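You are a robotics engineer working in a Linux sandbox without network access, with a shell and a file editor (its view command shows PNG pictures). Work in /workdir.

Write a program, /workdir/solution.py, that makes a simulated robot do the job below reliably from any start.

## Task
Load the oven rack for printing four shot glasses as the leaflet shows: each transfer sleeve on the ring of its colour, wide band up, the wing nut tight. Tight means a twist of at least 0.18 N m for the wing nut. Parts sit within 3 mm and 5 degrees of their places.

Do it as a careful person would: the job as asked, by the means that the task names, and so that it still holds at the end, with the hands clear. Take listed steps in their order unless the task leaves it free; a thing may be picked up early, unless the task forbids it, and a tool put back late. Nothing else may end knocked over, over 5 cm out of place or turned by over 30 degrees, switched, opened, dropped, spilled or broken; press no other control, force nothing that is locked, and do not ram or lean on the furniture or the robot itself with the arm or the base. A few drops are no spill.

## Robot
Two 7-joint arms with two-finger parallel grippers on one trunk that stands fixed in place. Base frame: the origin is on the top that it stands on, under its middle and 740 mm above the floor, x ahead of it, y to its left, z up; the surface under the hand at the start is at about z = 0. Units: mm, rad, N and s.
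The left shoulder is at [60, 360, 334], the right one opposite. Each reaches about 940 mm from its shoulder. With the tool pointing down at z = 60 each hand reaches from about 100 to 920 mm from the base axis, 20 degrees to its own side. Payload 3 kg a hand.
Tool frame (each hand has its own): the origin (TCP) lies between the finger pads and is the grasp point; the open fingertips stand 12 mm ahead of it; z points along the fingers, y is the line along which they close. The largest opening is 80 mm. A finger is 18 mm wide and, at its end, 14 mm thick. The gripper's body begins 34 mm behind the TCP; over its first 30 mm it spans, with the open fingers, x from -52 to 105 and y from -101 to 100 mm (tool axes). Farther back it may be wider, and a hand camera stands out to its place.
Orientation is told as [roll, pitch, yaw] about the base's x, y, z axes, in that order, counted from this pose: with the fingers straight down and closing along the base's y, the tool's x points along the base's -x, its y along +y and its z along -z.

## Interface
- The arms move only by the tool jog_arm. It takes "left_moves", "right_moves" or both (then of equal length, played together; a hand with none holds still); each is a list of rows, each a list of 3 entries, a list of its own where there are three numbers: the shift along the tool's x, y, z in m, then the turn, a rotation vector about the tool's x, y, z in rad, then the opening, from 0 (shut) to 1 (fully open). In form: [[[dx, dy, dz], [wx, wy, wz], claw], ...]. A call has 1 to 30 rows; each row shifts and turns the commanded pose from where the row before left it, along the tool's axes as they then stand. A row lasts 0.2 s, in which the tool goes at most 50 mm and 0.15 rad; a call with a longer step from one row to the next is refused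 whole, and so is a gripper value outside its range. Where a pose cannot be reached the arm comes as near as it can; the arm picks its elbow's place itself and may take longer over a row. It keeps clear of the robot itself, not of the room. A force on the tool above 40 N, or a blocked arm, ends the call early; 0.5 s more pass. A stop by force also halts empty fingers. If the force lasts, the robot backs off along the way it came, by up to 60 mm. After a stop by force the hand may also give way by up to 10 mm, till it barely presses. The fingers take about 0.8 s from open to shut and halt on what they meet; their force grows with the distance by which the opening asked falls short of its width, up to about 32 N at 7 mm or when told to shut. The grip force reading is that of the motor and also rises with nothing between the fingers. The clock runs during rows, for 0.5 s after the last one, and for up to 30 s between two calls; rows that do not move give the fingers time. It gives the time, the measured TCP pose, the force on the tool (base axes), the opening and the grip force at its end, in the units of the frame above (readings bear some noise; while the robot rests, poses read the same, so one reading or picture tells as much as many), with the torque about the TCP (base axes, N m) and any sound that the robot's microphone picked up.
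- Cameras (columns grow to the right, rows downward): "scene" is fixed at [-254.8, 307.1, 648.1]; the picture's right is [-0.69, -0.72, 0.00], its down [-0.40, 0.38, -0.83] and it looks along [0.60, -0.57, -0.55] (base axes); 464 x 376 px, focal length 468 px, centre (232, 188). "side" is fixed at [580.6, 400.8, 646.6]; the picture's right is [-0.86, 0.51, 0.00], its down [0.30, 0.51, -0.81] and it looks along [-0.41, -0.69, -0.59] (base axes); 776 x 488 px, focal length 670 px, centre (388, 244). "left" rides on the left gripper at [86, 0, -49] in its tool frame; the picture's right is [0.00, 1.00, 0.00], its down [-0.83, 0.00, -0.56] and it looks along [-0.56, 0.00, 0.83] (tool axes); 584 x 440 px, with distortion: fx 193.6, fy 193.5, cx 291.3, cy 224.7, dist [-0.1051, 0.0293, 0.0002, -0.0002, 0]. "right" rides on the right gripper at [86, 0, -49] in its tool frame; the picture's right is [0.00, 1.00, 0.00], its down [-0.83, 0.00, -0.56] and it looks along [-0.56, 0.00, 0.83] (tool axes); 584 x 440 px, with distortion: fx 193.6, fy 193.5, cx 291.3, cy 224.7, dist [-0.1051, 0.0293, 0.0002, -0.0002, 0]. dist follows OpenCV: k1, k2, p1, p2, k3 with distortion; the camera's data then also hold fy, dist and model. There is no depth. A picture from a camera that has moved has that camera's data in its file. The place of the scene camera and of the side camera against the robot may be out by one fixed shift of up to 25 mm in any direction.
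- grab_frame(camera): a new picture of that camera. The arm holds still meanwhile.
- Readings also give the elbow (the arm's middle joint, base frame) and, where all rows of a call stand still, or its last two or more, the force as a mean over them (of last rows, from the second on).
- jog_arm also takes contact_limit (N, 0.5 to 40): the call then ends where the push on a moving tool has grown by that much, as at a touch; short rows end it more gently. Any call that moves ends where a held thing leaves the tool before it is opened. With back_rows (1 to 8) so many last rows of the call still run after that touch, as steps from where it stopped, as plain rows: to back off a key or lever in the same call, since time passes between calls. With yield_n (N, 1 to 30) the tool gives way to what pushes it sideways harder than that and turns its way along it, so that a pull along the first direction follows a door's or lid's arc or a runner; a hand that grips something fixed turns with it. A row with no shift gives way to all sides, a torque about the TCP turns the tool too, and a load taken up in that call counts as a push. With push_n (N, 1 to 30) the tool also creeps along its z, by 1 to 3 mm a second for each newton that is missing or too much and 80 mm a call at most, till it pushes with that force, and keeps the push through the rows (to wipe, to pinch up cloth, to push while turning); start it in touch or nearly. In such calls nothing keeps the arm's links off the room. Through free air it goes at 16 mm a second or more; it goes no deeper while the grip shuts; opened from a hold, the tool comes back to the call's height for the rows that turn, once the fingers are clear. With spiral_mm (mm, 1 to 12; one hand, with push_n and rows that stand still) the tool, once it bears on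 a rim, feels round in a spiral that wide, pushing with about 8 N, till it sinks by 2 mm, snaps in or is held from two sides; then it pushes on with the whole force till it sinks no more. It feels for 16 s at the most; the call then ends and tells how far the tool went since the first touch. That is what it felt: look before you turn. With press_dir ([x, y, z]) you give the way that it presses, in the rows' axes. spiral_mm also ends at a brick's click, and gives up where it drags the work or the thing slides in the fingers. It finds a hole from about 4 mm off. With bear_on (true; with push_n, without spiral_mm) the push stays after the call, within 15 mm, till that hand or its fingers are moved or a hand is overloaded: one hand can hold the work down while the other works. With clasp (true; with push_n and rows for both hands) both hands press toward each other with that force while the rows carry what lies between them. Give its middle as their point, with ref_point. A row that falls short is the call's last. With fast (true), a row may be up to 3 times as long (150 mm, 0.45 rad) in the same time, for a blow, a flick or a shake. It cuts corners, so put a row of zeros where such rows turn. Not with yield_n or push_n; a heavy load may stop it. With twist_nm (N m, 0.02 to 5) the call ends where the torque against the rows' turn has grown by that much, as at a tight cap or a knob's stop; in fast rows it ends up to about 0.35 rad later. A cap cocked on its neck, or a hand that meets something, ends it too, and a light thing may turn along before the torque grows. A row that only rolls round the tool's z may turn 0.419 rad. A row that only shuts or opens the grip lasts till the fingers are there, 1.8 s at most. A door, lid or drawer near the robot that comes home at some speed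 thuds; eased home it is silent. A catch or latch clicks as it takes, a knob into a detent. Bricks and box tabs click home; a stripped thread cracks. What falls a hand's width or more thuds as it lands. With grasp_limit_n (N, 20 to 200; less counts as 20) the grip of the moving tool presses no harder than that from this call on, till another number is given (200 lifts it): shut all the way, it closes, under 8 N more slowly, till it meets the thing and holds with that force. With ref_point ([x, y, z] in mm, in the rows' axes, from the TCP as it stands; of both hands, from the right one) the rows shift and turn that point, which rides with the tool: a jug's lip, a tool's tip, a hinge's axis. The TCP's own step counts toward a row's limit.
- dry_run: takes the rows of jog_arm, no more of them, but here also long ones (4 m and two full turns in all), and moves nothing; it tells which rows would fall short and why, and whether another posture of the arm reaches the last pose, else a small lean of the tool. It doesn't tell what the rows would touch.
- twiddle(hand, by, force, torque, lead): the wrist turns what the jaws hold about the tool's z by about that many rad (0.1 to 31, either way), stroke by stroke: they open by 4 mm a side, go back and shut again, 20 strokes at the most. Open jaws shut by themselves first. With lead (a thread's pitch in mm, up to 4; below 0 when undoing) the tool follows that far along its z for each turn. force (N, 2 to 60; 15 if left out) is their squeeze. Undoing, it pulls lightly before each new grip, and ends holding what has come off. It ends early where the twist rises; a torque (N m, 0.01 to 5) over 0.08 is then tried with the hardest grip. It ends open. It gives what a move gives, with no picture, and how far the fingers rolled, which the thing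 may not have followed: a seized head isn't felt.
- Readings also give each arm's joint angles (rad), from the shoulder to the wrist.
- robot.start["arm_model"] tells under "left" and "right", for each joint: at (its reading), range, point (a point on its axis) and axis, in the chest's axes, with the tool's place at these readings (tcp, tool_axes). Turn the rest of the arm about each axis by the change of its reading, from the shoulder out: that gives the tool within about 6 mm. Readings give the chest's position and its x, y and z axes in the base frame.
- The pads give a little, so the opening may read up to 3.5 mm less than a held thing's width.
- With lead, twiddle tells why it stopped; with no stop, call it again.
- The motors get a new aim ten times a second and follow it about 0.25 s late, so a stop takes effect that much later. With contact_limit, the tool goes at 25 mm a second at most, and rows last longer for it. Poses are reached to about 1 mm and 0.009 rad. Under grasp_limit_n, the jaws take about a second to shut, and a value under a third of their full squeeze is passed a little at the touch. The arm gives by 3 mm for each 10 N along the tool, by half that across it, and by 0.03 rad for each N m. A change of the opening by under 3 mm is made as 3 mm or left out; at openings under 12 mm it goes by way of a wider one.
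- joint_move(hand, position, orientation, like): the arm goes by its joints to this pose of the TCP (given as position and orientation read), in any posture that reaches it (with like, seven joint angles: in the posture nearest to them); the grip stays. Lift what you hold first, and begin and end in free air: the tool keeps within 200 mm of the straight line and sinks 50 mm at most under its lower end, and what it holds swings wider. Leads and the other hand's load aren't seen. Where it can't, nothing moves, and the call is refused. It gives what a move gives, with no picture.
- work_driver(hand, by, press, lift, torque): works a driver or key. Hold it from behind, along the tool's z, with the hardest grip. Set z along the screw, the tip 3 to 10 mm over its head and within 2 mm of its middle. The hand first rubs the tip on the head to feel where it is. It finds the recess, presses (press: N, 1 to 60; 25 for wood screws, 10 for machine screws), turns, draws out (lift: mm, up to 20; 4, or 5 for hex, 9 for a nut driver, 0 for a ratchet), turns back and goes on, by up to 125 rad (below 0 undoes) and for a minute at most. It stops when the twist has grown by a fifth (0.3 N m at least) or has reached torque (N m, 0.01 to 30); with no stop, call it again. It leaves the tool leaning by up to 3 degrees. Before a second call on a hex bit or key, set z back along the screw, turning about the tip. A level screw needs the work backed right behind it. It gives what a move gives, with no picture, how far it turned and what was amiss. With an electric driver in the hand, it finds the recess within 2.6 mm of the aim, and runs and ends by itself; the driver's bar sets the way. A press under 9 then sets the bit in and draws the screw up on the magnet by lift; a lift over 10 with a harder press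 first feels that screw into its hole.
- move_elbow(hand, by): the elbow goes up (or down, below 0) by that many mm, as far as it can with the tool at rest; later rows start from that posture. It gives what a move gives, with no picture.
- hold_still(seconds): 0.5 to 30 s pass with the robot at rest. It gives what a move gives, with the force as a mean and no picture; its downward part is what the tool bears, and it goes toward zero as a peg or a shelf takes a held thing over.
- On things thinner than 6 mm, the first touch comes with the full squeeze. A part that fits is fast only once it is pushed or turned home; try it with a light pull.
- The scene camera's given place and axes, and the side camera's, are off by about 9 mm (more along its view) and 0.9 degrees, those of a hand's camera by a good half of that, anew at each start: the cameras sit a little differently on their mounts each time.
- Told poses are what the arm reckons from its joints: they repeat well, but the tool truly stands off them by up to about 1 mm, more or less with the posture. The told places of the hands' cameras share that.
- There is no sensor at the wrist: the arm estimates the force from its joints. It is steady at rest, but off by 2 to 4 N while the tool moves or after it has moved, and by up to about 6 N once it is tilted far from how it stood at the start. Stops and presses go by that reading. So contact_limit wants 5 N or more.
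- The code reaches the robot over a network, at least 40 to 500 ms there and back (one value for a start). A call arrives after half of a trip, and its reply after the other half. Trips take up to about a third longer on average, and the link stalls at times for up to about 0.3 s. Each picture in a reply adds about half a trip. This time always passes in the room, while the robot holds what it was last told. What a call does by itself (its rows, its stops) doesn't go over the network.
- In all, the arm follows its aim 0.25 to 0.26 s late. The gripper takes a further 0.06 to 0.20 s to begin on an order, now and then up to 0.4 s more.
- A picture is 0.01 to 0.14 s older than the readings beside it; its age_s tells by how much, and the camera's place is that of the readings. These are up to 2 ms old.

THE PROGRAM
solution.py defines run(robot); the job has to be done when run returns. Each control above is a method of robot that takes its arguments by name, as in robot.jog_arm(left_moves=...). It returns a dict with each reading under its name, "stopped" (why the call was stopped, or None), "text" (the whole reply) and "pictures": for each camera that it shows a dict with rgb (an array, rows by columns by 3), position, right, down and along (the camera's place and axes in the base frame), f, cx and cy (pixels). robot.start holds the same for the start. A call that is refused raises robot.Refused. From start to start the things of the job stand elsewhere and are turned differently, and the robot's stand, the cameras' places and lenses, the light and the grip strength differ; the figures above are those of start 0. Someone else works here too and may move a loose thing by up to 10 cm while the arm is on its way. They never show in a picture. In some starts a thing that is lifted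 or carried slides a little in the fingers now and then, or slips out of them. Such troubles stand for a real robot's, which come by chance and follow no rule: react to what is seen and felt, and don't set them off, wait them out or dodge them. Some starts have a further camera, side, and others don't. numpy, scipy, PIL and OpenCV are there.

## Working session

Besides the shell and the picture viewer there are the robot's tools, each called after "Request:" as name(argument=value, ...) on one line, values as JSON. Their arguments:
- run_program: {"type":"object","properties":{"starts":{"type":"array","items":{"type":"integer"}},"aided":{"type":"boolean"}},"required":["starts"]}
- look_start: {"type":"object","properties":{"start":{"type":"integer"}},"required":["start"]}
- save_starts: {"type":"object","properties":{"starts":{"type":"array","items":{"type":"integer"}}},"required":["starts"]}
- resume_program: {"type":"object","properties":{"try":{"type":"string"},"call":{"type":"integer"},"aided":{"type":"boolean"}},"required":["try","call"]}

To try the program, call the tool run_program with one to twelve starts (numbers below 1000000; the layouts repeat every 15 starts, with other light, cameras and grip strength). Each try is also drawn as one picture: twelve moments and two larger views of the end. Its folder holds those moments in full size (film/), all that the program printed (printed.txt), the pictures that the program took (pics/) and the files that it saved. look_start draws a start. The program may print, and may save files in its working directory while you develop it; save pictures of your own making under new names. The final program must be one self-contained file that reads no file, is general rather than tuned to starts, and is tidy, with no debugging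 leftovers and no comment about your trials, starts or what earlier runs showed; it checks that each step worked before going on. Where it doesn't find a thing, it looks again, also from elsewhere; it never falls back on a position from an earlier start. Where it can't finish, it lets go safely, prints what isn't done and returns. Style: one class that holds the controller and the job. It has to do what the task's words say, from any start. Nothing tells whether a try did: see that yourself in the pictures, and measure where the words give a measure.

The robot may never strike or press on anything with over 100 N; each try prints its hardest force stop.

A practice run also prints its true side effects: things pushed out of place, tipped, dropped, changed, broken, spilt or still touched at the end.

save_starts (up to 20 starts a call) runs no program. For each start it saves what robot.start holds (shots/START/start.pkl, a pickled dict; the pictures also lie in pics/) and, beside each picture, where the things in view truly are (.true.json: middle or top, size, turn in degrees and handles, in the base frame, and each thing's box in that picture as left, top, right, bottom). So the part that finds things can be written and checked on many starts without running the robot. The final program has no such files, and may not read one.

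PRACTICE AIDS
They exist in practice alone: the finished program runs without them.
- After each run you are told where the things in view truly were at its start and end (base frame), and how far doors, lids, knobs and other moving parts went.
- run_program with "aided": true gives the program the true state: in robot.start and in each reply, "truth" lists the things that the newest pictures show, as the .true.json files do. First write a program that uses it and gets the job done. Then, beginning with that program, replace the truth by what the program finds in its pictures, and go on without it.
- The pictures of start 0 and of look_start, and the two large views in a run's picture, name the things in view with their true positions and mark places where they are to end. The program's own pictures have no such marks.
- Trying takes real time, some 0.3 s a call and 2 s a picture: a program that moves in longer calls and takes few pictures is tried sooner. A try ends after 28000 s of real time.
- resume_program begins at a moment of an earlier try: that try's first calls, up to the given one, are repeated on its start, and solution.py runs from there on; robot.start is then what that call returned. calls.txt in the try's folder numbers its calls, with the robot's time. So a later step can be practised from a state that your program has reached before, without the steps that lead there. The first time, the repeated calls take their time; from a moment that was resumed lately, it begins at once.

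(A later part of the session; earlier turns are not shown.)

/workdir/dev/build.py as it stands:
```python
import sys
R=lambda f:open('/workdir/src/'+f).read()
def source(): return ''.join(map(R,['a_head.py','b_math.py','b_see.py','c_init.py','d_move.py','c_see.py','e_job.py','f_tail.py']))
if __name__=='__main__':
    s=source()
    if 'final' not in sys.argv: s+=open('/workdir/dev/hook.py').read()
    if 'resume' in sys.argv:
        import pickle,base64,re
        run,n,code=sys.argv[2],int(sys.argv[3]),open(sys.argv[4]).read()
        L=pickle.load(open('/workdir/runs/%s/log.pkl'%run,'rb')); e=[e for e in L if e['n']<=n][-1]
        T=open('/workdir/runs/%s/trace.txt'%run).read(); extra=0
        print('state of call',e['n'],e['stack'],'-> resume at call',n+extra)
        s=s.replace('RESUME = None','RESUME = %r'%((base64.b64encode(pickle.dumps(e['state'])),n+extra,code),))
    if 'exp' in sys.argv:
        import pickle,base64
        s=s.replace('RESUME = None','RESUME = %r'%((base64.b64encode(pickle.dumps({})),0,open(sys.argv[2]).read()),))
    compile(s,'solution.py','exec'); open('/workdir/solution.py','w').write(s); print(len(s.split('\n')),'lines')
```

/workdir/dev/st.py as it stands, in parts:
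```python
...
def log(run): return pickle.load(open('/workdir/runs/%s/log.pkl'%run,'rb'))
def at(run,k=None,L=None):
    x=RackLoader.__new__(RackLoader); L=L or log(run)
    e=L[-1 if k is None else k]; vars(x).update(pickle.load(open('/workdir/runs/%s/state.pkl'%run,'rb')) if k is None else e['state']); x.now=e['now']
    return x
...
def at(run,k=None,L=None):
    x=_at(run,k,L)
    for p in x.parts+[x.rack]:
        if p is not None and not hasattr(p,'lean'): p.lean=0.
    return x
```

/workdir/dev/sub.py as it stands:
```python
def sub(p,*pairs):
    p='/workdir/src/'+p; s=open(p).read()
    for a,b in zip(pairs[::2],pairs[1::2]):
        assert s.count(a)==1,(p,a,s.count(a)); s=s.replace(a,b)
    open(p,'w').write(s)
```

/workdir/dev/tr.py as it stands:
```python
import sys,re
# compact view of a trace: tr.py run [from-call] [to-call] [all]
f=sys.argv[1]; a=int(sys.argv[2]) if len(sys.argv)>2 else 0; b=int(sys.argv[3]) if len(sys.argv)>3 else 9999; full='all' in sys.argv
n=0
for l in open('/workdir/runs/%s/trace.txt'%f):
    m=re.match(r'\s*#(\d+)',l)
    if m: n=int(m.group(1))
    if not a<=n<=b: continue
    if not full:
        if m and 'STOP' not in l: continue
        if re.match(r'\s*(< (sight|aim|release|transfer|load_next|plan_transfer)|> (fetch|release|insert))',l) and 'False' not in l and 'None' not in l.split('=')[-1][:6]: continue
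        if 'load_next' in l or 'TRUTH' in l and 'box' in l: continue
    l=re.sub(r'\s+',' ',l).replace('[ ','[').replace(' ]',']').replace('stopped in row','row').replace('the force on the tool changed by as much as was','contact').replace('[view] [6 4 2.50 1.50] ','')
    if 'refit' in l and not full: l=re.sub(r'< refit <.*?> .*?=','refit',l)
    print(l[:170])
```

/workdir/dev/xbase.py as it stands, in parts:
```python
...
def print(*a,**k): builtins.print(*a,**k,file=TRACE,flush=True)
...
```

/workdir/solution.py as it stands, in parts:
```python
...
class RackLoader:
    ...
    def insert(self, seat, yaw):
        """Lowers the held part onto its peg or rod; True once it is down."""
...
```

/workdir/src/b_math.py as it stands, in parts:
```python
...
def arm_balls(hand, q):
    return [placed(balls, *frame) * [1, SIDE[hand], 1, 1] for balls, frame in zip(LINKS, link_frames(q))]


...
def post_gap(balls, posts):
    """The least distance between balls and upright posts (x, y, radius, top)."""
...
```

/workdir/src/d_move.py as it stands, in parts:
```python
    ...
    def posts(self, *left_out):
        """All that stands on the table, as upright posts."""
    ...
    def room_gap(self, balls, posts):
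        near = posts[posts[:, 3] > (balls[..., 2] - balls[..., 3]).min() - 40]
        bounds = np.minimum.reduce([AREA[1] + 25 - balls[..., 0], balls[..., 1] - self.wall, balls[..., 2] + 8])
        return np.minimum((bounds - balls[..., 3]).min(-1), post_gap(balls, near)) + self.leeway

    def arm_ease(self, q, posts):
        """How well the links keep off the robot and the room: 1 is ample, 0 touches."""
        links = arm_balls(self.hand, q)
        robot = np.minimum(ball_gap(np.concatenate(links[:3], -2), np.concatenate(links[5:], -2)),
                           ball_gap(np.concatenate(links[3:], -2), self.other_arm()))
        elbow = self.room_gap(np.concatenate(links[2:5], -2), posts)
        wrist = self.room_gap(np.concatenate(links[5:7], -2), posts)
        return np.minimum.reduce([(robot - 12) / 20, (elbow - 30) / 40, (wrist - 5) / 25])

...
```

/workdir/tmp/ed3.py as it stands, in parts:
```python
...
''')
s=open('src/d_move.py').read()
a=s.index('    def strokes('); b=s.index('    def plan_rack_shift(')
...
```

```bash
cd /workdir && python dev/tr.py 031_start9 362 374 all | cut -c1-200; cat > tmp/t22.py <<'E'
exec(open('/workdir/dev/st.py').read())
L=log('031_start9')
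for k,e in enumerate(L):
    if 360<e['n']<372:
        x=at('031_start9',k,L); q=np.array(x.now['right_joint angles']); print(k,e['n'],q,x.wall, x.leeway if hasattr(x,'leeway') else '')
        for i,b in enumerate(arm_balls('right',q)): print(i,'ymin',(b[:,1]-b[:,3]).min().round(),'zmin',(b[:,2]-b[:,3]).min().round(),'x',(b[:,0]-b[:,3]).min().round(),(b[:,0]+b[:,3]).max().round(), post_gap(b,x.posts()).round())
print([ (t['name'],t['centre'],t['size']) for t in L[3]['truth'] if 'centre' in t])
E
python tmp/t22.py
```

```text
 #362 joint r t586 [414.7, -470.8, 173.5] [-34, -30, 74] F [-2.1, 0.2, 0.4] Tz 0.06 w 55.7 0.1 q [0.5, -0.4, -0.9, 2.9, 1.8, 0.2, -3.3] 
 #363 joint r t588 [289.7, -520.8, 169.4] [0, -22, 15] F [-0.8, -0.2, -1.4] Tz 0.16 w 55.7 0.0 q [0.6, -0.7, -1.2, 2.8, 2.3, -0.5, -3.2] 
 #364 jog_a r t589 [290.0, -520.9, 169.6] [0, -22, 15] F [-1.1, -0.2, -1.6] Tz 0.17 w 55.7 0.1 
 #365 pic [113] 
 < refit <sleeve:orange [271. -525.68 20.5] y-165 tilt90.0> = <sleeve:orange [271.33 -526.9 20.5] y-167 tilt90.0 q0.49> 
 < sight <sleeve:orange [271.33 -526.9 20.5] y-167 tilt90.0> = True 
 #366 jog_a r t591 [211.8, -540.8, 49.9] [0, -22, 13] F [-2.3, 0.8, -0.1] Tz 0.13 w 55.7 0.0 
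 #367 pic [114] 
 < refit <sleeve:orange [271.33 -526.9 20.5] y-167 tilt90.0> = <sleeve:orange [272.68 -526.86 20.5] y-167 tilt90.0 q0.40> 
 < sight <sleeve:orange [272.68 -526.86 20.5] y-167 tilt90.0> = True 
 #368 jog_a r t592 [213.3, -540.9, 47.7] [0, -22, 13] F [-2.6, 0.3, -0.2] Tz 0.19 w 55.7 0.1 
 #369 jog_a r t594 [212.5, -540.5, 24.4] [0, -22, 13] F [-1.4, -0.1, 1.2] Tz 0.14 w 55.7 0.0 {'contact_limit': 7} {'the right forearm leant on something, up to 5 N': ''} 
 #370 jog_a r t595 [212.5, -540.7, 24.6] [0, -22, 13] F [-1.7, 0.5, 0.7] Tz 0.14 w 40.8 2.5 {'the right forearm leant on something, up to 7 N': ''} 
 #371 jog_a r t596 [212.9, -540.8, 50.2] [0, -22, 13] F [-2.0, 0.5, -1.5] Tz -0.03 w 40.8 2.7 
 #372 jog_a r t598 [289.4, -520.6, 169.1] [0, -22, 14] F [-3.0, -0.7, -1.9] Tz 0.06 w 40.8 2.6 
 #373 pic [115] 
 TRUTH sunrise transfer sleeve [312.0, -514.0, 165.0] yaw -76.0 tilt 90 [136.0, 194.0] 
 < measure_held view = [0.64 [2.4 -0.12 1.82 0.43 0.01 0.]] 
 < fetch = True (9s) 
 > deliver <sleeve:orange [272.68 -526.86 20.5] y-167 tilt90.0> <sleeve [160. -595. 0.] y-67> {yaw=0.40 pitch=1.19 ease=1.22 hover=[196.81 -579.34 105.8]} -2.74 
 #374 joint r t602 [374.9, -562.7, 165.8] [-16, -28, 29] F [-1.5, 0.6, -1.1] Tz 0.12 w 40.8 2.7 q [0.8, -0.5, -1.2, 2.7, 1.9, -0.2, -2.9] 
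 REFUSED joint_move [318.77314444454765, -561.7413422065028, 237.4013389501778] it found no way there; nothing moved 
 REFUSED joint_move [497.0093713080046, -477.17878133597185, 206.46168442060488] it found no way there; nothing moved 
 REFUSED joint_move [486.3266211085138, -546.4997940717176, 207.80400890746483] it found no way there; nothing moved 
 REFUSED joint_move [357.510325163019, -390.4449619658875, 156.7729422842385] it found no way there; nothing moved 
 REFUSED joint_move [477.92366814050433, -470.06520110246424, 188.78024863608204] it found no way there; nothing moved 
112 361 [-1.63 -1.18  1.38  2.86  1.    1.25 -1.5 ] -691.0 0.0
0 ymin -435.0 zmin -58.0 x -95.0 132.0 44.0
1 ymin -416.0 zmin 88.0 x -69.0 116.0 100.0
2 ymin -421.0 zmin 277.0 x 10.0 189.0 193.0
3 ymin -199.0 zmin 363.0 x 16.0 225.0 281.0
4 ymin -234.0 zmin 398.0 x 89.0 319.0 327.0
5 ymin -454.0 zmin 298.0 x 212.0 445.0 190.0
6 ymin -555.0 zmin 297.0 x 272.0 409.0 211.0
7 ymin -614.0 zmin 199.0 x 210.0 376.0 104.0
113 365 [ 0.64 -0.73 -1.19  2.79  2.27 -0.53 -3.21] -691.0 0.0
0 ymin -435.0 zmin -58.0 x -95.0 132.0 44.0
1 ymin -475.0 zmin 88.0 x 4.0 160.0 100.0
2 ymin -492.0 zmin 277.0 x -98.0 74.0 250.0
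3 ymin -551.0 zmin 452.0 x -123.0 28.0 443.0
4 ymin -631.0 zmin 498.0 x -121.0 147.0 447.0
5 ymin -658.0 zmin 343.0 x 53.0 361.0 289.0
6 ymin -592.0 zmin 292.0 x 150.0 345.0 227.0
7 ymin -630.0 zmin 172.0 x 170.0 320.0 109.0
114 367 [ 0.88 -0.35 -1.82  2.92  1.99  0.03 -3.2 ] -691.0 0.0
0 ymin -435.0 zmin -58.0 x -95.0 132.0 44.0
1 ymin -463.0 zmin 88.0 x 4.0 172.0 100.0
2 ymin -466.0 zmin 277.0 x -52.0 92.0 257.0
3 ymin -534.0 zmin 499.0 x -47.0 140.0 448.0
4 ymin -623.0 zmin 466.0 x -58.0 182.0 407.0
5 ymin -674.0 zmin 223.0 x 79.0 281.0 186.0
6 ymin -610.0 zmin 173.0 x 71.0 267.0 140.0
7 ymin -650.0 zmin 52.0 x 91.0 242.0 36.0
[('oven rack', [247.0, -384.0, 59.0], [170.0, 170.0, 118.0]), ('white shot glass', [227.0, -507.0, 40.0], [38.0, 38.0, 80.0]), ('sunrise transfer sleeve', [362.0, -554.0, 37.0], [42.0, 42.0, 74.0]), ('silicone wrap', [226.0, -247.0, 32.0], [52.0, 51.0, 64.0]), ('white shot glass', [299.0, -519.0, 40.0], [38.0, 38.0, 80.0]), ('flower transfer sleeve', [182.0, -594.0, 37.0], [42.0, 42.0, 74.0]), ('silicone wrap', [222.0, -173.0, 32.0], [52.0, 51.0, 64.0]), ('white shot glass', [404.0, -435.0, 40.0], [38.0, 38.0, 80.0]), ('mountain transfer sleeve', [407.0, -626.0, 37.0], [42.0, 42.0, 74.0]), ('silicone wrap', [302.0, -238.0, 32.0], [52.0, 51.0, 64.0]), ('white shot glass', [429.0, -518.0, 40.0], [38.0, 38.0, 80.0]), ('wave transfer sleeve', [265.0, -606.0, 37.0], [42.0, 42.0, 74.0]), ('silicone wrap', [311.0, -141.0, 32.0], [52.0, 51.0, 64.0]), ('hold-down cross', [413.0, -201.0, 8.0], [109.0, 109.0, 16.0]), ('wing nut', [377.0, -328.0, 11.0], [42.0, 18.0, 22.0]), ('shipping label', [412.0, -65.0, 75.0], [76.0, 114.0, 0.0])]
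```

```bash
cd /workdir && cp -r src src_031 && python - <<'E'
import sys; sys.path.insert(0,'/workdir/dev'); from sub import sub
sub('src/d_move.py', """        wrist = self.room_gap(np.concatenate(links[5:7], -2), posts)
        return np.minimum.reduce([(robot - 12) / 20, (elbow - 30) / 40, (wrist - 5) / 25])""",
"""        forearm, wrist = self.room_gap(links[5], posts), self.room_gap(links[6], posts)
        return np.minimum.reduce([(robot - 12) / 20, (elbow - 30) / 40, (forearm - 16) / 25, (wrist - 6) / 25])""")
E
cat dev/sub.py; python dev/build.py; tail -3 solution.py | cut -c1-100; cat src/b_see.py
```

```text
def sub(p,*pairs):
    p='/workdir/src/'+p; s=open(p).read()
    for a,b in zip(pairs[::2],pairs[1::2]):
        assert s.count(a)==1,(p,a,s.count(a)); s=s.replace(a,b)
    open(p,'w').write(s)
1489 lines
    finally:
        say('END real %.0f s, robot %.0f s, %d calls, %d pics' % (time.time() - t, x.now['t'], rec.n
        pickle.dump(rec.log, open('log.pkl', 'wb')); pickle.dump({a: b for a, b in vars(x).items() i


def project(view, points):
    """The pixels of points; those behind the camera land far outside the picture."""
    local = (points - view.eye) @ view.axes
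    depth = np.maximum(local[..., 2], .01)
    x, y = local[..., 0] / depth, local[..., 1] / depth
    k1, k2, p1, p2, k3 = view.dist
    square = np.minimum(x * x + y * y, 4.5)
    gain = 1 + square * (k1 + square * (k2 + square * k3)) + 2 * (p1 * y.clip(-3, 3) + p2 * x.clip(-3, 3))
    flat = np.stack([x * gain + p2 * square, y * gain + p1 * square], -1)
    return (flat * view.focal + view.centre).clip(-9e3, 9e3)


def sample(image, pixels):
    """The image's values at pixels; zero outside it."""
    grid = pixels.reshape(-1, pixels.shape[-2], 2).astype(np.float32)
    return cv2.remap(image, grid, None, cv2.INTER_LINEAR).reshape(pixels.shape[:-1] + image.shape[2:])


def shadowed(eye, points, balls):
    """Which points lie behind one of the balls."""
    rays, centres = points - eye, balls[:, :3] - eye
    far = length(rays)[..., None]
    along = np.minimum(rays / far @ centres.T, far)
    return (((centres ** 2).sum(1) - along * (2 * rays / far @ centres.T - along) < balls[:, 3] ** 2) & (along > 0)).any(-1)


def chroma(rgb):
    shade = np.log(rgb + 8)
    return shade[..., [0, 2]] - shade[..., 1:2]


def likeness(tint, name):
    """How near chroma values come to a named colour: 0 to 1."""
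    own = np.array(TINTS[name], np.float32)
    along = tint @ own / length(own)
    aside = tint[..., 0] * own[1] / length(own) - tint[..., 1] * own[0] / length(own)
    return np.clip(along / length(own) / .4 - .5, 0, 1) * np.exp(-(aside / (.28 * np.maximum(along, .05))) ** 2 / 2)


def edge_field(rgb, floor):
    """Edge strength (0 to 1) with the doubled angle of its normal, as two channels."""
    shade = np.log(rgb + 20)
    dx, dy = (cv2.Sobel(shade, cv2.CV_32F, axis, 1 - axis, scale=1 / 8) for axis in (0, 1))
    tensor = cv2.GaussianBlur(np.dstack([(dx * dx - dy * dy).sum(2), 2 * (dx * dy).sum(2), (dx * dx + dy * dy).sum(2)]),
                              (0, 0), .8)
    return tensor[..., :2] / (tensor[..., 2:] + floor ** 2)


def circle(radius, z, centre=(0, 0), count=48):
    return heading(np.arange(count) * 2 * np.pi / count) * radius + (*centre, z)


def slab(corners, normal):
    return np.vstack([np.add(corners, normal), np.subtract(corners, normal)]).astype(float)


def shape(solids, rims=(), bore=None):
    """solids: convex point sets; rims: closed lines on top; bore: the upper and lower rim of a tube."""
    return SimpleNamespace(solids=solids, rims=list(rims), bore=bore)


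def tube(inner, outer, height):
    return shape([np.vstack([circle(outer, 0), circle(outer, height)])], [circle(outer, height)],
                 (circle(inner, height), circle(inner, 0)))


BAR = [(x * reach, y * half, 1.5) for reach, half in ((66, 9), (69.5, 7.5), (71, 4)) for x in (-1, 1) for y in (-1, 1)]
WING = [(x, 0, z) for x, z in ((8, 1), (14.8, 5.9), (17.6, 8.7), (19.7, 12.4), (20.7, 16.2), (20.2, 19.5), (18.5, 21.6),
                              (15.9, 22), (12.9, 20.7), (10, 17.9), (7.9, 14.3), (6.9, 10.4))]
BRASS = np.vstack([circle(6.6, 12, count=12), [(side * x, 0, z) for side in (-1, 1) for x, z in
                                               ((11, 8), (11, 15), (14, 10), (14, 18), (17, 12), (17, 19), (18.5, 16))]])
ROUND = ('glass', 'sleeve', 'wrap')
SHAPES = {
    'glass': shape([np.vstack([circle(19, 0), circle(19, 78), circle(17.5, 80)])], [circle(18.5, 79.4)]),
    'sleeve': tube(19.9, 20.4, 74),
    'wrap': tube(22, 26, 64),
    'cross': shape([slab(BAR, (0, 0, 1.5)), slab(BAR, (0, 0, 1.5))[:, [1, 0, 2]], np.vstack([circle(13, 0), circle(13, 16)])],
                   [circle(13, 16), circle(5, 16)]),
    'nut': shape([np.vstack([circle(9, 0), circle(9, 12.2)]), slab(WING, (0, 1.8, 0)), slab(WING, (0, 1.8, 0)) * (-1, 1, 1)],
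                 [circle(9, 12.2), circle(4.3, 12.2)]),
    'rack': shape([], [circle(RING_RADIUS, PLATE, peg) for peg in PEGS.values()])}


def outline(name, eye, spacing):
    """Points along the edges of a shape that show from an eye, and their tangents, in the shape's frame."""
    form = SHAPES[name]
    if name in ROUND and eye[2] < 0:
        mirror, top = np.array([1, 1, -1]), SORTS[name].height * UP
        points, tangents = outline(name, top + eye * mirror, spacing)
        return top + points * mirror, tangents * mirror
    gaze = np.linalg.svd([eye - (0, 0, 20)])[2]

    def flat(points):
        local = (points - eye) @ gaze.T
        return local[:, 1:] / abs(local[:, :1])

    def along(corners):
        closed = np.vstack([corners, corners[:1]])
        run = np.r_[0, np.cumsum(length(np.diff(flat(closed), axis=0)))]
        at = np.linspace(0, run[-1], max(int(run[-1] / spacing), 8), endpoint=False)
        before, after = (np.stack([np.interp((at + step) % run[-1], run, line) for line in closed.T], 1)
                         for step in (-spacing / 3, spacing / 3))
        return np.hstack([(before + after) / 2, after - before])

    def depth(points, corners):
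        """How far inside the corners' outline the points appear."""
        hull = cv2.convexHull(flat(corners).astype(np.float32))[:, 0].astype(float)
        sides = np.roll(hull, -1, 0) - hull
        inward = sides[:, ::-1] * (-1, 1) / (length(sides)[:, None] + 1e-12)
        return (flat(points[:, :3]) @ inward.T - (hull * inward).sum(1)).min(1)

    edges = []
    for solid in form.solids:
        edge = along(solid[cv2.convexHull(flat(solid).astype(np.float32), returnPoints=False)[:, 0]])
        for other in form.solids:
            edge = edge[(depth(edge, other) < -spacing / 4) | (other is solid)]
        edges.append(edge)
    for rim in form.rims if eye[2] > form.rims[0][0, 2] else ():
        edge = along(rim)
        edges.append(edge[depth(edge, form.solids[0]) > spacing] if len(form.solids) == 1 else edge)
    if form.bore and eye[2] > form.bore[0][0, 2]:
        top, foot = map(along, form.bore)
        edges += [top[depth(top, form.solids[0]) > spacing], foot[depth(foot, form.bore[0]) > spacing]]
    edges = np.vstack(edges)
    return edges[:, :3], edges[:, 3:] / length(edges[:, 3:])[:, None]


def edge_offsets(view, points, tangents, reach):
    """Searches across an outline for edges: their pixels, the normals and the edges' strengths (0 to 1)."""
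    pixels = project(view, points)
    ahead = project(view, points + .1 * tangents) - pixels
    ahead /= length(ahead)[:, None] + 1e-9
    normals = ahead[:, ::-1] * (1, -1)
    steps = np.arange(-reach - 1.5, reach + 1.6, .5)
    across = pixels[:, None] + steps[:, None] * normals[:, None]
    profile = np.mean([sample(view.rgb, across + side * ahead[:, None]) for side in (-1.2, 0, 1.2)], 0)
    slope = length((profile[:, 3:] - profile[:, :-3]) / (profile.mean(1, keepdims=True) + 20)) / 1.5
    steps = (steps[3:] + steps[:-3])[1:-1] / 2
    left, middle, right = slope[:, :-2], slope[:, 1:-1], slope[:, 2:]
    merit = np.sqrt(middle) * np.exp(-(steps / reach) ** 2) * (middle >= np.maximum(left, right))
    best = np.arange(len(points)), merit.argmax(1)
    left, middle, right = left[best], middle[best], right[best]
    offset = steps[best[1]] + np.clip((left - right) / (left - 2 * middle + right - 1e-9) / 4, -.25, .25)
    strength = (merit[best] > 0) * middle ** 4 / (middle ** 4 + (1.3 * view.floor) ** 4)
    return pixels + offset[:, None] * normals, normals, strength


def in_sight(view, points, blockers=NO_BALLS):
    inside = (abs(project(view, points) - FRAME / 2) < FRAME / 2 - 4).all(-1)
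    return inside & ~shadowed(view.eye, points, np.vstack([view.robot, view.load, blockers]))


def remount(view, mount):
    """The view from where the camera truly sits: shifted (mm) and turned (0.01 rad) off its told place."""
    eye, axes = view.told
    return SimpleNamespace(**{**vars(view), 'eye': eye + axes @ mount[:3],
                              'axes': axes @ Rotation.from_rotvec(mount[3:] / 100).as_matrix()})


def match(sights, spread, reaches):
    """Fits outlines to the edges in pictures; gives the parameters and the share of the outlines that is borne out.

    sights: (shape, blockers, stage), where stage(parameters) gives a view and the shape's foot and axes.
    spread: how far from zero each parameter is expected. reaches: the search width of each round, in pixels.
    """
    params, steps = np.zeros(len(spread)), np.eye(len(spread)) * .01

    def misses(at, stage, points, pixels, normals):
        view, foot, axes = stage(at)
        return ((project(view, foot + points @ axes.T) - pixels) * normals).sum(1)

    for reach in reaches:
        miss, slope, strength = [np.zeros(0)], [np.zeros((0, len(spread)))], [np.zeros(0)]
        for name, blockers, stage in sights:
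            view, foot, axes = stage(params)
            points, tangents = outline(name, (view.eye - foot) @ axes, .01)
            seen = in_sight(view, foot + points @ axes.T, blockers)
            if seen.sum() > 5:
                *edges, weight = edge_offsets(view, foot + points[seen] @ axes.T, tangents[seen] @ axes.T, reach)
                miss.append(misses(params, stage, points[seen], *edges))
                slope.append(np.stack([misses(params + step, stage, points[seen], *edges) - miss[-1]
                                       for step in steps], 1) / .01)
                strength.append(weight)
        miss, slope, strength = map(np.concatenate, (miss, slope, strength))
        prior, change = .5 / np.square(spread), np.zeros(len(spread))
        for scale in np.geomspace(reach, reach / 4, 6):
            weighted = slope.T * strength / (1 + ((miss + slope @ change) / scale) ** 2) ** 2
            change = -np.linalg.solve(weighted @ slope + np.diag(prior), weighted @ miss + prior * params)
        params = params + change
    return params, (strength * np.exp(-(miss + slope @ change) ** 2 / .8)).sum() / (len(miss) + 15)


def table_points(z, step=1):
    grid = np.mgrid[AREA[0]:AREA[1]:CELL * step, AREA[2]:AREA[3]:CELL * step]
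    return np.stack([*grid, np.full(grid.shape[1:], z)], -1)


def from_above(view, z):
    """The picture laid on the level plane at a height, and how much it counts at each cell."""
    rgb = sample(view.rgb, project(view, table_points(z)))
    coarse = table_points(z, 4) + (1.5 * CELL, 1.5 * CELL, 0)
    weight = in_sight(view, coarse) * (300 / length(coarse - view.eye)).clip(0, 1.4) ** 2
    return rgb, cv2.resize(cv2.erode(weight.astype(np.float32), None), rgb.shape[1::-1])


def blend(layers):
    """The weighted mean of (layer, weight) pairs."""
    return sum(layer * weight[..., None] for layer, weight in layers) / (sum(weight for _, weight in layers) + .05)[..., None]


def edges_from_above(views, z):
    return blend([(edge_field(rgb, .6 * view.floor), weight) for view in views for rgb, weight in [from_above(view, z)]])


def outline_score(field, item):
    """How well the edges seen from above bear out a thing, when that is shifted from the origin to each cell."""
    points, tangents = (at @ item.axes.T for at in outline(item.name, (UP * 1e3 + 1e-3 - item.foot) @ item.axes, 5e-4))
    kernel, angle = np.zeros((101, 101, 2), np.float32), 2 * np.arctan2(tangents[:, 1], tangents[:, 0])
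    cells = np.rint((points + item.foot)[:, :2] / CELL + 50).astype(int)
    np.add.at(kernel, tuple(cells.T), -heading(angle)[:, :2] / len(angle))
    return sum(cv2.filter2D(field[..., k], -1, kernel[..., k]) for k in (0, 1))


def disc(inner, outer):
    reach = int(outer / CELL) + 1
    away = np.hypot(*np.mgrid[-reach:reach + 1, -reach:reach + 1]) * CELL
    kernel = ((away >= inner) & (away < outer)).astype(np.float32)
    return kernel / kernel.sum()


def peaks(score, count, apart):
    """The places (x, y, 0) and cells of the highest scores that lie apart."""
    score, places = score.copy(), table_points(0)
    for _ in range(count):
        cell = np.unravel_index(score.argmax(), score.shape)
        yield places[cell], cell
        score[length(places - places[cell]) < apart] = -9


def stereo(view, others):
    """The points of one picture whose depth the other pictures agree on."""
    across, down = np.mgrid[-1.6:1.6:.0065, -1.1:1.1:.0065]
    rays = np.stack([across, down, np.ones_like(down)], -1)
    lens = np.linalg.inv([[0, .0065, -1.6], [.0065, 0, -1.1], [0, 0, 1]])

    def detail(source):
        points = source.eye + 150 * rays @ source.axes.T
        shade = sample(np.log(source.rgb.mean(2) + 20), project(source, points))
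        seen = cv2.resize(in_sight(source, points[::4, ::4]).astype(np.float32), shade.shape[::-1])
        shade -= cv2.GaussianBlur(shade, (0, 0), 2)
        power = cv2.blur(shade * shade, (7, 7)) + (.25 * source.floor) ** 2
        return np.dstack([shade / np.sqrt(power), cv2.erode(seen, np.ones((7, 7)))]).astype(np.float32)

    own, layers = detail(view), [detail(other) for other in others]
    depths, scores = 1 / np.arange(1 / 800, 1 / 130, 3.5e-5), []
    for depth in depths:
        total = 0
        for other, layer in zip(others, layers):
            onto = other.axes.T @ (view.axes + np.outer(view.eye - other.eye, UP) / depth)
            layer = cv2.warpPerspective(layer, lens @ onto @ np.linalg.inv(lens), own.shape[1::-1],
                                        flags=cv2.INTER_LINEAR | cv2.WARP_INVERSE_MAP)
            total = total + np.dstack([layer[..., 0] * own[..., 0] * layer[..., 1], layer[..., 1]])
        scores.append(cv2.blur(total[..., 0] / np.maximum(total[..., 1], 2), (7, 7))[::2, ::2])
    scores = np.array(scores)
    best = scores.argmax(0)
    rival = np.where(abs(np.arange(len(depths))[:, None, None] - best) > 3, scores, 0).max(0)
    sure = (scores.max(0) > np.maximum(.5, rival + .18)) & (own[::2, ::2, 1] > .99)
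    return view.eye + (rays[::2, ::2][sure] * depths[best[sure], None]) @ view.axes.TTraceback (most recent call last):
  File "<stdin>", line 2, in <module>
  File "/workdir/dev/sub.py", line 2, in sub
    p='/workdir/src/'+p; s=open(p).read()
                           ~~~~^^^
FileNotFoundError: [Errno 2] No such file or directory: '/workdir/src/src/d_move.py'
```

```bash
cd /workdir && python - <<'E'
import sys; sys.path.insert(0,'/workdir/dev'); from sub import sub
sub('d_move.py', """        wrist = self.room_gap(np.concatenate(links[5:7], -2), posts)
        return np.minimum.reduce([(robot - 12) / 20, (elbow - 30) / 40, (wrist - 5) / 25])""",
"""        forearm, wrist = self.room_gap(links[5], posts), self.room_gap(links[6], posts)
        return np.minimum.reduce([(robot - 12) / 20, (elbow - 30) / 40, (forearm - 16) / 25, (wrist - 6) / 25])""")
E
python dev/build.py
```

```text
1489 lines
```

Request:
run_program(starts=[39,40,41,42,43,44,45,47], aided=true)

```text
start 39: the program ran to its end; ended at 697 s after 477 calls; force stops 0; side effects: none; picture: runs/032_start39/film.png
truly, at the start (base frame, mm): oven rack middle [247.0, -384.0, 59.0], turned -92.0 degrees; white shot glass middle [227.0, -507.0, 40.0], turned -86.0 degrees; sunrise transfer sleeve middle [362.0, -554.0, 37.0], turned -94.0 degrees; silicone wrap middle [226.0, -247.0, 32.0], turned -96.0 degrees; white shot glass middle [299.0, -519.0, 40.0], turned -87.0 degrees; flower transfer sleeve middle [182.0, -594.0, 37.0], turned -54.0 degrees; silicone wrap middle [222.0, -173.0, 32.0], turned -90.0 degrees; white shot glass middle [404.0, -435.0, 40.0], turned -102.0 degrees; mountain transfer sleeve middle [407.0, -626.0, 37.0], turned -72.0 degrees;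 silicone wrap middle [302.0, -238.0, 32.0], turned -92.0 degrees; white shot glass middle [429.0, -518.0, 40.0], turned -113.0 degrees; wave transfer sleeve middle [265.0, -606.0, 37.0], turned -48.0 degrees; silicone wrap middle [311.0, -141.0, 32.0], turned -87.0 degrees; hold-down cross middle [413.0, -201.0, 8.0], turned -87.0 degrees; wing nut middle [377.0, -328.0, 11.0], turned -32.0 degrees; shipping label middle [412.0, -65.0, 75.0], turned -90.0 degrees
truly, at the end (base frame, mm): oven rack middle [264.0, -367.0, 59.0], turned -90.0 degrees; white shot glass middle [307.0, -410.0, 48.0], turned -93.0 degrees; sunrise transfer sleeve middle [221.0, -324.0, 45.0], turned -79.0 degrees; silicone wrap middle [307.0, -409.0, 40.0], turned -145.0 degrees; white shot glass middle [307.0, -325.0, 48.0], turned -124.0 degrees; flower transfer sleeve middle [221.0, -411.0, 45.0], turned -159.0 degrees; silicone wrap middle [307.0, -325.0, 40.0], turned -134.0 degrees; white shot glass middle [220.0, -411.0, 48.0], turned 153.0 degrees; mountain transfer sleeve middle [307.0, -410.0, 45.0], turned -132.0 degrees; silicone wrap middle [221.0, -411.0, 40.0], turned -115.0 degrees; white shot glass middle [220.0, -325.0, 48.0], turned -135.0 degrees; wave transfer sleeve middle [307.0, -325.0, 45.0], turned -93.0 degrees; silicone wrap middle [221.0, -323.0, 40.0], turned -22.0 degrees; hold-down cross middle [264.0, -367.0, 96.0], turned 2.0 degrees; wing nut middle [264.0, -367.0, 115.0], turned -75.0 degrees
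The rack is loaded and the wing nut is tight.

start 40: the program ran to its end; ended at 820 s after 530 calls; force stops 0; side effects: none; picture: runs/032_start40/film.png
truly, at the start (base frame, mm): oven rack middle [257.0, -394.0, 59.0], turned -92.0 degrees; white shot glass middle [206.0, -523.0, 40.0], turned -79.0 degrees; sunrise transfer sleeve middle [365.0, -626.0, 37.0], turned -85.0 degrees; silicone wrap middle [221.0, -237.0, 32.0], turned -89.0 degrees; white shot glass middle [290.0, -518.0, 40.0], turned -91.0 degrees; flower transfer sleeve middle [149.0, -621.0, 37.0], turned -77.0 degrees; silicone wrap middle [134.0, -159.0, 32.0], turned -119.0 degrees; white shot glass middle [419.0, -455.0, 40.0], turned -86.0 degrees; mountain transfer sleeve middle [454.0, -584.0, 37.0], turned -35.0 degrees; silicone wrap middle [291.0, -247.0, 32.0], turned -89.0 degrees; white shot glass middle [431.0, -514.0, 40.0], turned -92.0 degrees; wave transfer sleeve middle [278.0, -574.0, 37.0], turned -2.0 degrees; silicone wrap middle [306.0, -158.0, 32.0], turned -79.0 degrees; hold-down cross middle [429.0, -227.0, 8.0], turned -93.0 degrees; wing nut middle [468.0, -380.0, 11.0], turned -32.0 degrees; shipping label middle [412.0, -65.0, 75.0], turned -90.0 degrees
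truly, at the end (base frame, mm): oven rack middle [282.0, -383.0, 59.0], turned -89.0 degrees; white shot glass middle [325.0, -425.0, 48.0], turned -100.0 degrees; sunrise transfer sleeve middle [238.0, -341.0, 45.0], turned -101.0 degrees; silicone wrap middle [325.0, -424.0, 40.0], turned -110.0 degrees; white shot glass middle [324.0, -339.0, 48.0], turned 140.0 degrees; flower transfer sleeve middle [240.0, -427.0, 45.0], turned 170.0 degrees; silicone wrap middle [324.0, -340.0, 40.0], turned 160.0 degrees; white shot glass middle [240.0, -426.0, 48.0], turned 162.0 degrees; mountain transfer sleeve middle [325.0, -425.0, 45.0], turned -117.0 degrees; silicone wrap middle [241.0, -427.0, 40.0], turned -135.0 degrees; white shot glass middle [238.0, -340.0, 48.0], turned -16.0 degrees; wave transfer sleeve middle [324.0, -339.0, 45.0], turned -32.0 degrees; silicone wrap middle [238.0, -340.0, 40.0], turned 113.0 degrees; hold-down cross middle [281.0, -383.0, 96.0], turned 6.0 degrees; wing nut middle [282.0, -383.0, 115.0], turned 97.0 degrees
The rack is loaded and the wing nut is tight.

start 41: the program ran to its end; ended at 129 s after 58 calls; force stops 0; side effects: none; picture: runs/032_start41/film.png
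truly, at the start (base frame, mm): oven rack middle [293.0, -384.0, 59.0], turned -89.0 degrees; white shot glass middle [130.0, -490.0, 40.0], turned -101.0 degrees; sunrise transfer sleeve middle [366.0, -599.0, 37.0], turned -89.0 degrees; silicone wrap middle [150.0, -267.0, 32.0], turned -106.0 degrees; white shot glass middle [248.0, -513.0, 40.0], turned -80.0 degrees; flower transfer sleeve middle [100.0, -583.0, 37.0], turned -84.0 degrees; silicone wrap middle [234.0, -191.0, 32.0], turned -78.0 degrees; white shot glass middle [341.0, -525.0, 40.0], turned -89.0 degrees; mountain transfer sleeve middle [443.0, -622.0, 37.0], turned -67.0 degrees; silicone wrap middle [305.0, -248.0, 32.0], turned -90.0 degrees; white shot glass middle [430.0, -510.0, 40.0], turned -112.0 degrees; wave transfer sleeve middle [291.0, -603.0, 37.0], turned -37.0 degrees; silicone wrap middle [322.0, -174.0, 32.0], turned -85.0 degrees; hold-down cross middle [424.0, -225.0, 8.0], turned -87.0 degrees; wing nut middle [443.0, -449.0, 11.0], turned -36.0 degrees; leaflet middle [585.0, -441.0, 139.0], turned -90.0 degrees
truly, at the end (base frame, mm): oven rack middle [323.0, -385.0, 59.0], turned -87.0 degrees; white shot glass middle [130.0, -490.0, 40.0], turned -101.0 degrees; sunrise transfer sleeve middle [366.0, -599.0, 37.0], turned -89.0 degrees; silicone wrap middle [150.0, -267.0, 32.0], turned -106.0 degrees; white shot glass middle [248.0, -513.0, 40.0], turned -80.0 degrees; flower transfer sleeve middle [100.0, -583.0, 37.0], turned -84.0 degrees; silicone wrap middle [234.0, -191.0, 32.0], turned -78.0 degrees; white shot glass middle [341.0, -525.0, 40.0], turned -89.0 degrees; mountain transfer sleeve middle [443.0, -622.0, 37.0], turned -67.0 degrees; silicone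 wrap middle [305.0, -248.0, 32.0], turned -90.0 degrees; white shot glass middle [439.0, -515.0, 40.0], turned -106.0 degrees; wave transfer sleeve middle [291.0, -603.0, 37.0], turned -37.0 degrees; silicone wrap middle [322.0, -174.0, 32.0], turned -85.0 degrees; hold-down cross middle [424.0, -225.0, 8.0], turned -87.0 degrees; wing nut middle [443.0, -449.0, 11.0], turned -36.0 degrees
Stopped: a glass could not be put down. Not done: put on every glass, put on every sleeve, put on every wrap, put on every cross, put on every nut, tighten the wing nut.

start 42: the program ran to its end; ended at 770 s after 479 calls; force stops 0; side effects: none; picture: runs/032_start42/film.png
truly, at the start (base frame, mm): oven rack middle [259.0, -403.0, 59.0], turned -93.0 degrees; white shot glass middle [229.0, -533.0, 40.0], turned -92.0 degrees; sunrise transfer sleeve middle [364.0, -609.0, 37.0], turned -84.0 degrees; silicone wrap middle [218.0, -250.0, 32.0], turned -88.0 degrees; white shot glass middle [292.0, -534.0, 40.0], turned -89.0 degrees; flower transfer sleeve middle [120.0, -576.0, 37.0], turned -43.0 degrees; silicone wrap middle [134.0, -160.0, 32.0], turned -78.0 degrees; white shot glass middle [443.0, -446.0, 40.0], turned -108.0 degrees; mountain transfer sleeve middle [457.0, -539.0, 37.0], turned -23.0 degrees; silicone wrap middle [321.0, -257.0, 32.0], turned -96.0 degrees; white shot glass middle [367.0, -528.0, 40.0], turned -90.0 degrees; wave transfer sleeve middle [288.0, -595.0, 37.0], turned 6.0 degrees; silicone wrap middle [280.0, -151.0, 32.0], turned -72.0 degrees; hold-down cross middle [429.0, -213.0, 8.0], turned -80.0 degrees; wing nut middle [429.0, -312.0, 11.0], turned -17.0 degrees; shipping label middle [412.0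, -65.0, 75.0], turned -90.0 degrees
truly, at the end (base frame, mm): oven rack middle [284.0, -394.0, 59.0], turned -94.0 degrees; white shot glass middle [324.0, -440.0, 48.0], turned -126.0 degrees; sunrise transfer sleeve middle [243.0, -350.0, 45.0], turned -84.0 degrees; silicone wrap middle [325.0, -441.0, 40.0], turned -110.0 degrees; white shot glass middle [329.0, -355.0, 48.0], turned -160.0 degrees; flower transfer sleeve middle [238.0, -436.0, 45.0], turned -99.0 degrees; silicone wrap middle [329.0, -355.0, 40.0], turned -159.0 degrees; white shot glass middle [243.0, -349.0, 48.0], turned -120.0 degrees; mountain transfer sleeve middle [325.0, -441.0, 45.0], turned -96.0 degrees; silicone wrap middle [238.0, -436.0, 40.0], turned -159.0 degrees; white shot glass middle [238.0, -435.0, 48.0], turned -176.0 degrees; wave transfer sleeve middle [329.0, -355.0, 45.0], turned 17.0 degrees; silicone wrap middle [243.0, -350.0, 40.0], turned -152.0 degrees; hold-down cross middle [283.0, -394.0, 96.0], turned -94.0 degrees; wing nut middle [284.0, -394.0, 115.0], turned -75.0 degrees
The rack is loaded and the wing nut is tight.

start 43: the program ran to its end; ended at 940 s after 513 calls; force stops 0; side effects: none; picture: runs/032_start43/film.png
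truly, at the start (base frame, mm): oven rack middle [269.0, -391.0, 59.0], turned -89.0 degrees; white shot glass middle [229.0, -532.0, 40.0], turned -96.0 degrees; sunrise transfer sleeve middle [362.0, -598.0, 37.0], turned -90.0 degrees; silicone wrap middle [219.0, -258.0, 32.0], turned -92.0 degrees; white shot glass middle [290.0, -526.0, 40.0], turned -90.0 degrees; silicone wrap middle [161.0, -162.0, 32.0], turned -93.0 degrees; white shot glass middle [439.0, -470.0, 40.0], turned -85.0 degrees; mountain transfer sleeve middle [443.0, -629.0, 37.0], turned -59.0 degrees; silicone wrap middle [298.0, -252.0, 32.0], turned -96.0 degrees; white shot glass middle [420.0, -526.0, 40.0], turned -92.0 degrees; wave transfer sleeve middle [259.0, -604.0, 37.0], turned -54.0 degrees; silicone wrap middle [293.0, -146.0, 32.0], turned -86.0 degrees; hold-down cross middle [419.0, -216.0, 8.0], turned -94.0 degrees; wing nut middle [427.0, -393.0, 11.0], turned 2.0 degrees; leaflet middle [605.0, -426.0, 139.0], turned -89.0 degrees; shipping label middle [412.0, -65.0, 75.0], turned -90.0 degrees
truly, at the end (base frame, mm): oven rack middle [282.0, -383.0, 59.0], turned -90.0 degrees; white shot glass middle [324.0, -426.0, 48.0], turned -126.0 degrees; sunrise transfer sleeve middle [239.0, -339.0, 45.0], turned -83.0 degrees; silicone wrap middle [324.0, -424.0, 40.0], turned -125.0 degrees; white shot glass middle [324.0, -339.0, 48.0], turned -106.0 degrees; flower transfer sleeve middle [239.0, -425.0, 45.0], turned -118.0 degrees; silicone wrap middle [324.0, -338.0, 40.0], turned -128.0 degrees; white shot glass middle [239.0, -425.0, 48.0], turned 140.0 degrees; mountain transfer sleeve middle [324.0, -425.0, 45.0], turned -180.0 degrees; silicone wrap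 middle [239.0, -426.0, 40.0], turned -142.0 degrees; white shot glass middle [239.0, -340.0, 48.0], turned 118.0 degrees; wave transfer sleeve middle [325.0, -339.0, 45.0], turned -49.0 degrees; silicone wrap middle [239.0, -339.0, 40.0], turned -176.0 degrees; hold-down cross middle [282.0, -382.0, 96.0], turned 0.0 degrees; wing nut middle [282.0, -383.0, 115.0], turned -38.0 degrees
The rack is loaded and the wing nut is tight.

start 44: the program ran to its end; ended at 795 s after 527 calls; force stops 0; side effects: none; picture: runs/032_start44/film.png
truly, at the start (base frame, mm): oven rack middle [255.0, -380.0, 59.0], turned -87.0 degrees; white shot glass middle [161.0, -513.0, 40.0], turned -75.0 degrees; sunrise transfer sleeve middle [366.0, -614.0, 37.0], turned -85.0 degrees; silicone wrap middle [223.0, -245.0, 32.0], turned -91.0 degrees; white shot glass middle [280.0, -516.0, 40.0], turned -86.0 degrees; flower transfer sleeve middle [162.0, -581.0, 37.0], turned -53.0 degrees; silicone wrap middle [200.0, -149.0, 32.0], turned -107.0 degrees; white shot glass middle [358.0, -534.0, 40.0], turned -93.0 degrees; mountain transfer sleeve middle [434.0, -626.0, 37.0], turned -46.0 degrees; silicone wrap middle [305.0, -245.0, 32.0], turned -92.0 degrees; white shot glass middle [446.0, -501.0, 40.0], turned -55.0 degrees; wave transfer sleeve middle [247.0, -594.0, 37.0], turned -63.0 degrees; silicone wrap middle [303.0, -154.0, 32.0], turned -86.0 degrees; hold-down cross middle [419.0, -244.0, 8.0], turned -92.0 degrees; wing nut middle [420.0, -429.0, 11.0], turned -5.0 degrees; shipping label middle [412.0, -65.0, 75.0], turned -90.0 degrees
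truly, at the end (base frame, mm): oven rack middle [288.0, -392.0, 59.0], turned -87.0 degrees; white shot glass middle [332.0, -432.0, 48.0], turned -71.0 degrees; sunrise transfer sleeve middle [242.0, -350.0, 45.0], turned -142.0 degrees; silicone wrap middle [332.0, -431.0, 40.0], turned -101.0 degrees; white shot glass middle [329.0, -347.0, 48.0], turned -91.0 degrees; flower transfer sleeve middle [247.0, -437.0, 45.0], turned -122.0 degrees; silicone wrap middle [329.0, -349.0, 40.0], turned -133.0 degrees; white shot glass middle [247.0, -437.0, 48.0], turned -173.0 degrees; mountain transfer sleeve middle [332.0, -431.0, 45.0], turned -124.0 degrees; silicone wrap middle [247.0, -438.0, 40.0], turned -135.0 degrees; white shot glass middle [242.0, -351.0, 48.0], turned -90.0 degrees; wave transfer sleeve middle [329.0, -348.0, 45.0], turned -55.0 degrees; silicone wrap middle [243.0, -350.0, 40.0], turned -165.0 degrees; hold-down cross middle [287.0, -392.0, 96.0], turned 2.0 degrees; wing nut middle [288.0, -392.0, 115.0], turned -26.0 degrees
The rack is loaded and the wing nut is tight.

start 45: the program ran to its end; ended at 811 s after 590 calls; force stops 0; side effects: none; picture: runs/032_start45/film.png
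truly, at the start (base frame, mm): oven rack middle [234.0, -286.0, 59.0], turned -90.0 degrees; white shot glass middle [179.0, -428.0, 40.0], turned -70.0 degrees; sunrise transfer sleeve middle [370.0, -455.0, 37.0], turned -89.0 degrees; silicone wrap middle [223.0, -147.0, 32.0], turned -76.0 degrees; white shot glass middle [292.0, -414.0, 40.0], turned -76.0 degrees; flower transfer sleeve middle [160.0, -494.0, 37.0], turned -84.0 degrees; silicone wrap middle [106.0, -93.0, 32.0], turned -85.0 degrees; white shot glass middle [446.0, -367.0, 40.0], turned -96.0 degrees; mountain transfer sleeve middle [464.0, -524.0, 37.0], turned -86.0 degrees; silicone wrap middle [299.0, -148.0, 32.0], turned -80.0 degrees; white shot glass middle [371.0, -392.0, 40.0], turned -81.0 degrees; wave transfer sleeve middle [302.0, -522.0, 37.0], turned -15.0 degrees; silicone wrap middle [275.0, -54.0, 32.0], turned -96.0 degrees; hold-down cross middle [456.0, -108.0, 8.0], turned -102.0 degrees; wing nut middle [369.0, -242.0, 11.0], turned -18.0 degrees; shipping label middle [412.0, 35.0, 75.0], turned -90.0 degrees
truly, at the end (base frame, mm): oven rack middle [255.0, -264.0, 59.0], turned -88.0 degrees; white shot glass middle [297.0, -220.0, 48.0], turned 14.0 degrees; sunrise transfer sleeve middle [210.0, -222.0, 45.0], turned -89.0 degrees; silicone wrap middle [298.0, -221.0, 40.0], turned -106.0 degrees; white shot glass middle [299.0, -306.0, 48.0], turned -52.0 degrees; flower transfer sleeve middle [213.0, -309.0, 45.0], turned -113.0 degrees; silicone wrap middle [299.0, -304.0, 40.0], turned 0.0 degrees; white shot glass middle [213.0, -309.0, 48.0], turned 130.0 degrees; mountain transfer sleeve middle [299.0, -305.0, 45.0], turned -155.0 degrees; silicone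 wrap middle [210.0, -221.0, 40.0], turned -87.0 degrees; white shot glass middle [211.0, -222.0, 48.0], turned -64.0 degrees; wave transfer sleeve middle [297.0, -221.0, 45.0], turned -36.0 degrees; silicone wrap middle [213.0, -309.0, 40.0], turned -87.0 degrees; hold-down cross middle [255.0, -265.0, 96.0], turned 91.0 degrees; wing nut middle [255.0, -264.0, 115.0], turned -72.0 degrees
The rack is loaded and the wing nut is tight.

start 47: the program ran to its end; ended at 928 s after 596 calls; force stops 0; side effects: none; picture: runs/032_start47/film.png
truly, at the start (base frame, mm): oven rack middle [239.0, -287.0, 59.0], turned -90.0 degrees; white shot glass middle [177.0, -420.0, 40.0], turned -105.0 degrees; sunrise transfer sleeve middle [303.0, -422.0, 37.0], turned -103.0 degrees; silicone wrap middle [237.0, -137.0, 32.0], turned -86.0 degrees; white shot glass middle [381.0, -329.0, 40.0], turned -99.0 degrees; flower transfer sleeve middle [218.0, -494.0, 37.0], turned -66.0 degrees; silicone wrap middle [101.0, -93.0, 32.0], turned -77.0 degrees; white shot glass middle [460.0, -367.0, 40.0], turned -110.0 degrees; mountain transfer sleeve middle [429.0, -486.0, 37.0], turned -58.0 degrees; silicone wrap middle [314.0, -138.0, 32.0], turned -77.0 degrees; white shot glass middle [371.0, -405.0, 40.0], turned -124.0 degrees; wave transfer sleeve middle [314.0, -494.0, 37.0], turned -20.0 degrees; silicone wrap middle [235.0, -46.0, 32.0], turned -90.0 degrees; hold-down cross middle [431.0, -116.0, 8.0], turned -93.0 degrees; wing nut middle [445.0, -304.0, 11.0], turned -2.0 degrees; leaflet middle [608.0, -246.0, 139.0], turned -92.0 degrees
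truly, at the end (base frame, mm): oven rack middle [273.0, -271.0, 59.0], turned -87.0 degrees; white shot glass middle [314.0, -226.0, 48.0], turned -12.0 degrees; sunrise transfer sleeve middle [227.0, -230.0, 45.0], turned -86.0 degrees; silicone wrap middle [315.0, -311.0, 40.0], turned -96.0 degrees; white shot glass middle [228.0, -230.0, 48.0], turned 8.0 degrees; flower transfer sleeve middle [232.0, -317.0, 45.0], turned -140.0 degrees; silicone wrap middle [315.0, -227.0, 40.0], turned -5.0 degrees; white shot glass middle [233.0, -317.0, 48.0], turned 87.0 degrees; mountain transfer sleeve middle [316.0, -312.0, 45.0], turned -108.0 degrees; silicone wrap middle [227.0, -230.0, 40.0], turned -86.0 degrees; white shot glass middle [317.0, -312.0, 48.0], turned -144.0 degrees; wave transfer sleeve middle [315.0, -227.0, 45.0], turned -42.0 degrees; silicone wrap middle [232.0, -316.0, 40.0], turned -160.0 degrees; hold-down cross middle [272.0, -271.0, 96.0], turned 92.0 degrees; wing nut middle [273.0, -271.0, 115.0], turned -164.0 degrees
The rack is loaded and the wing nut is tight.
```

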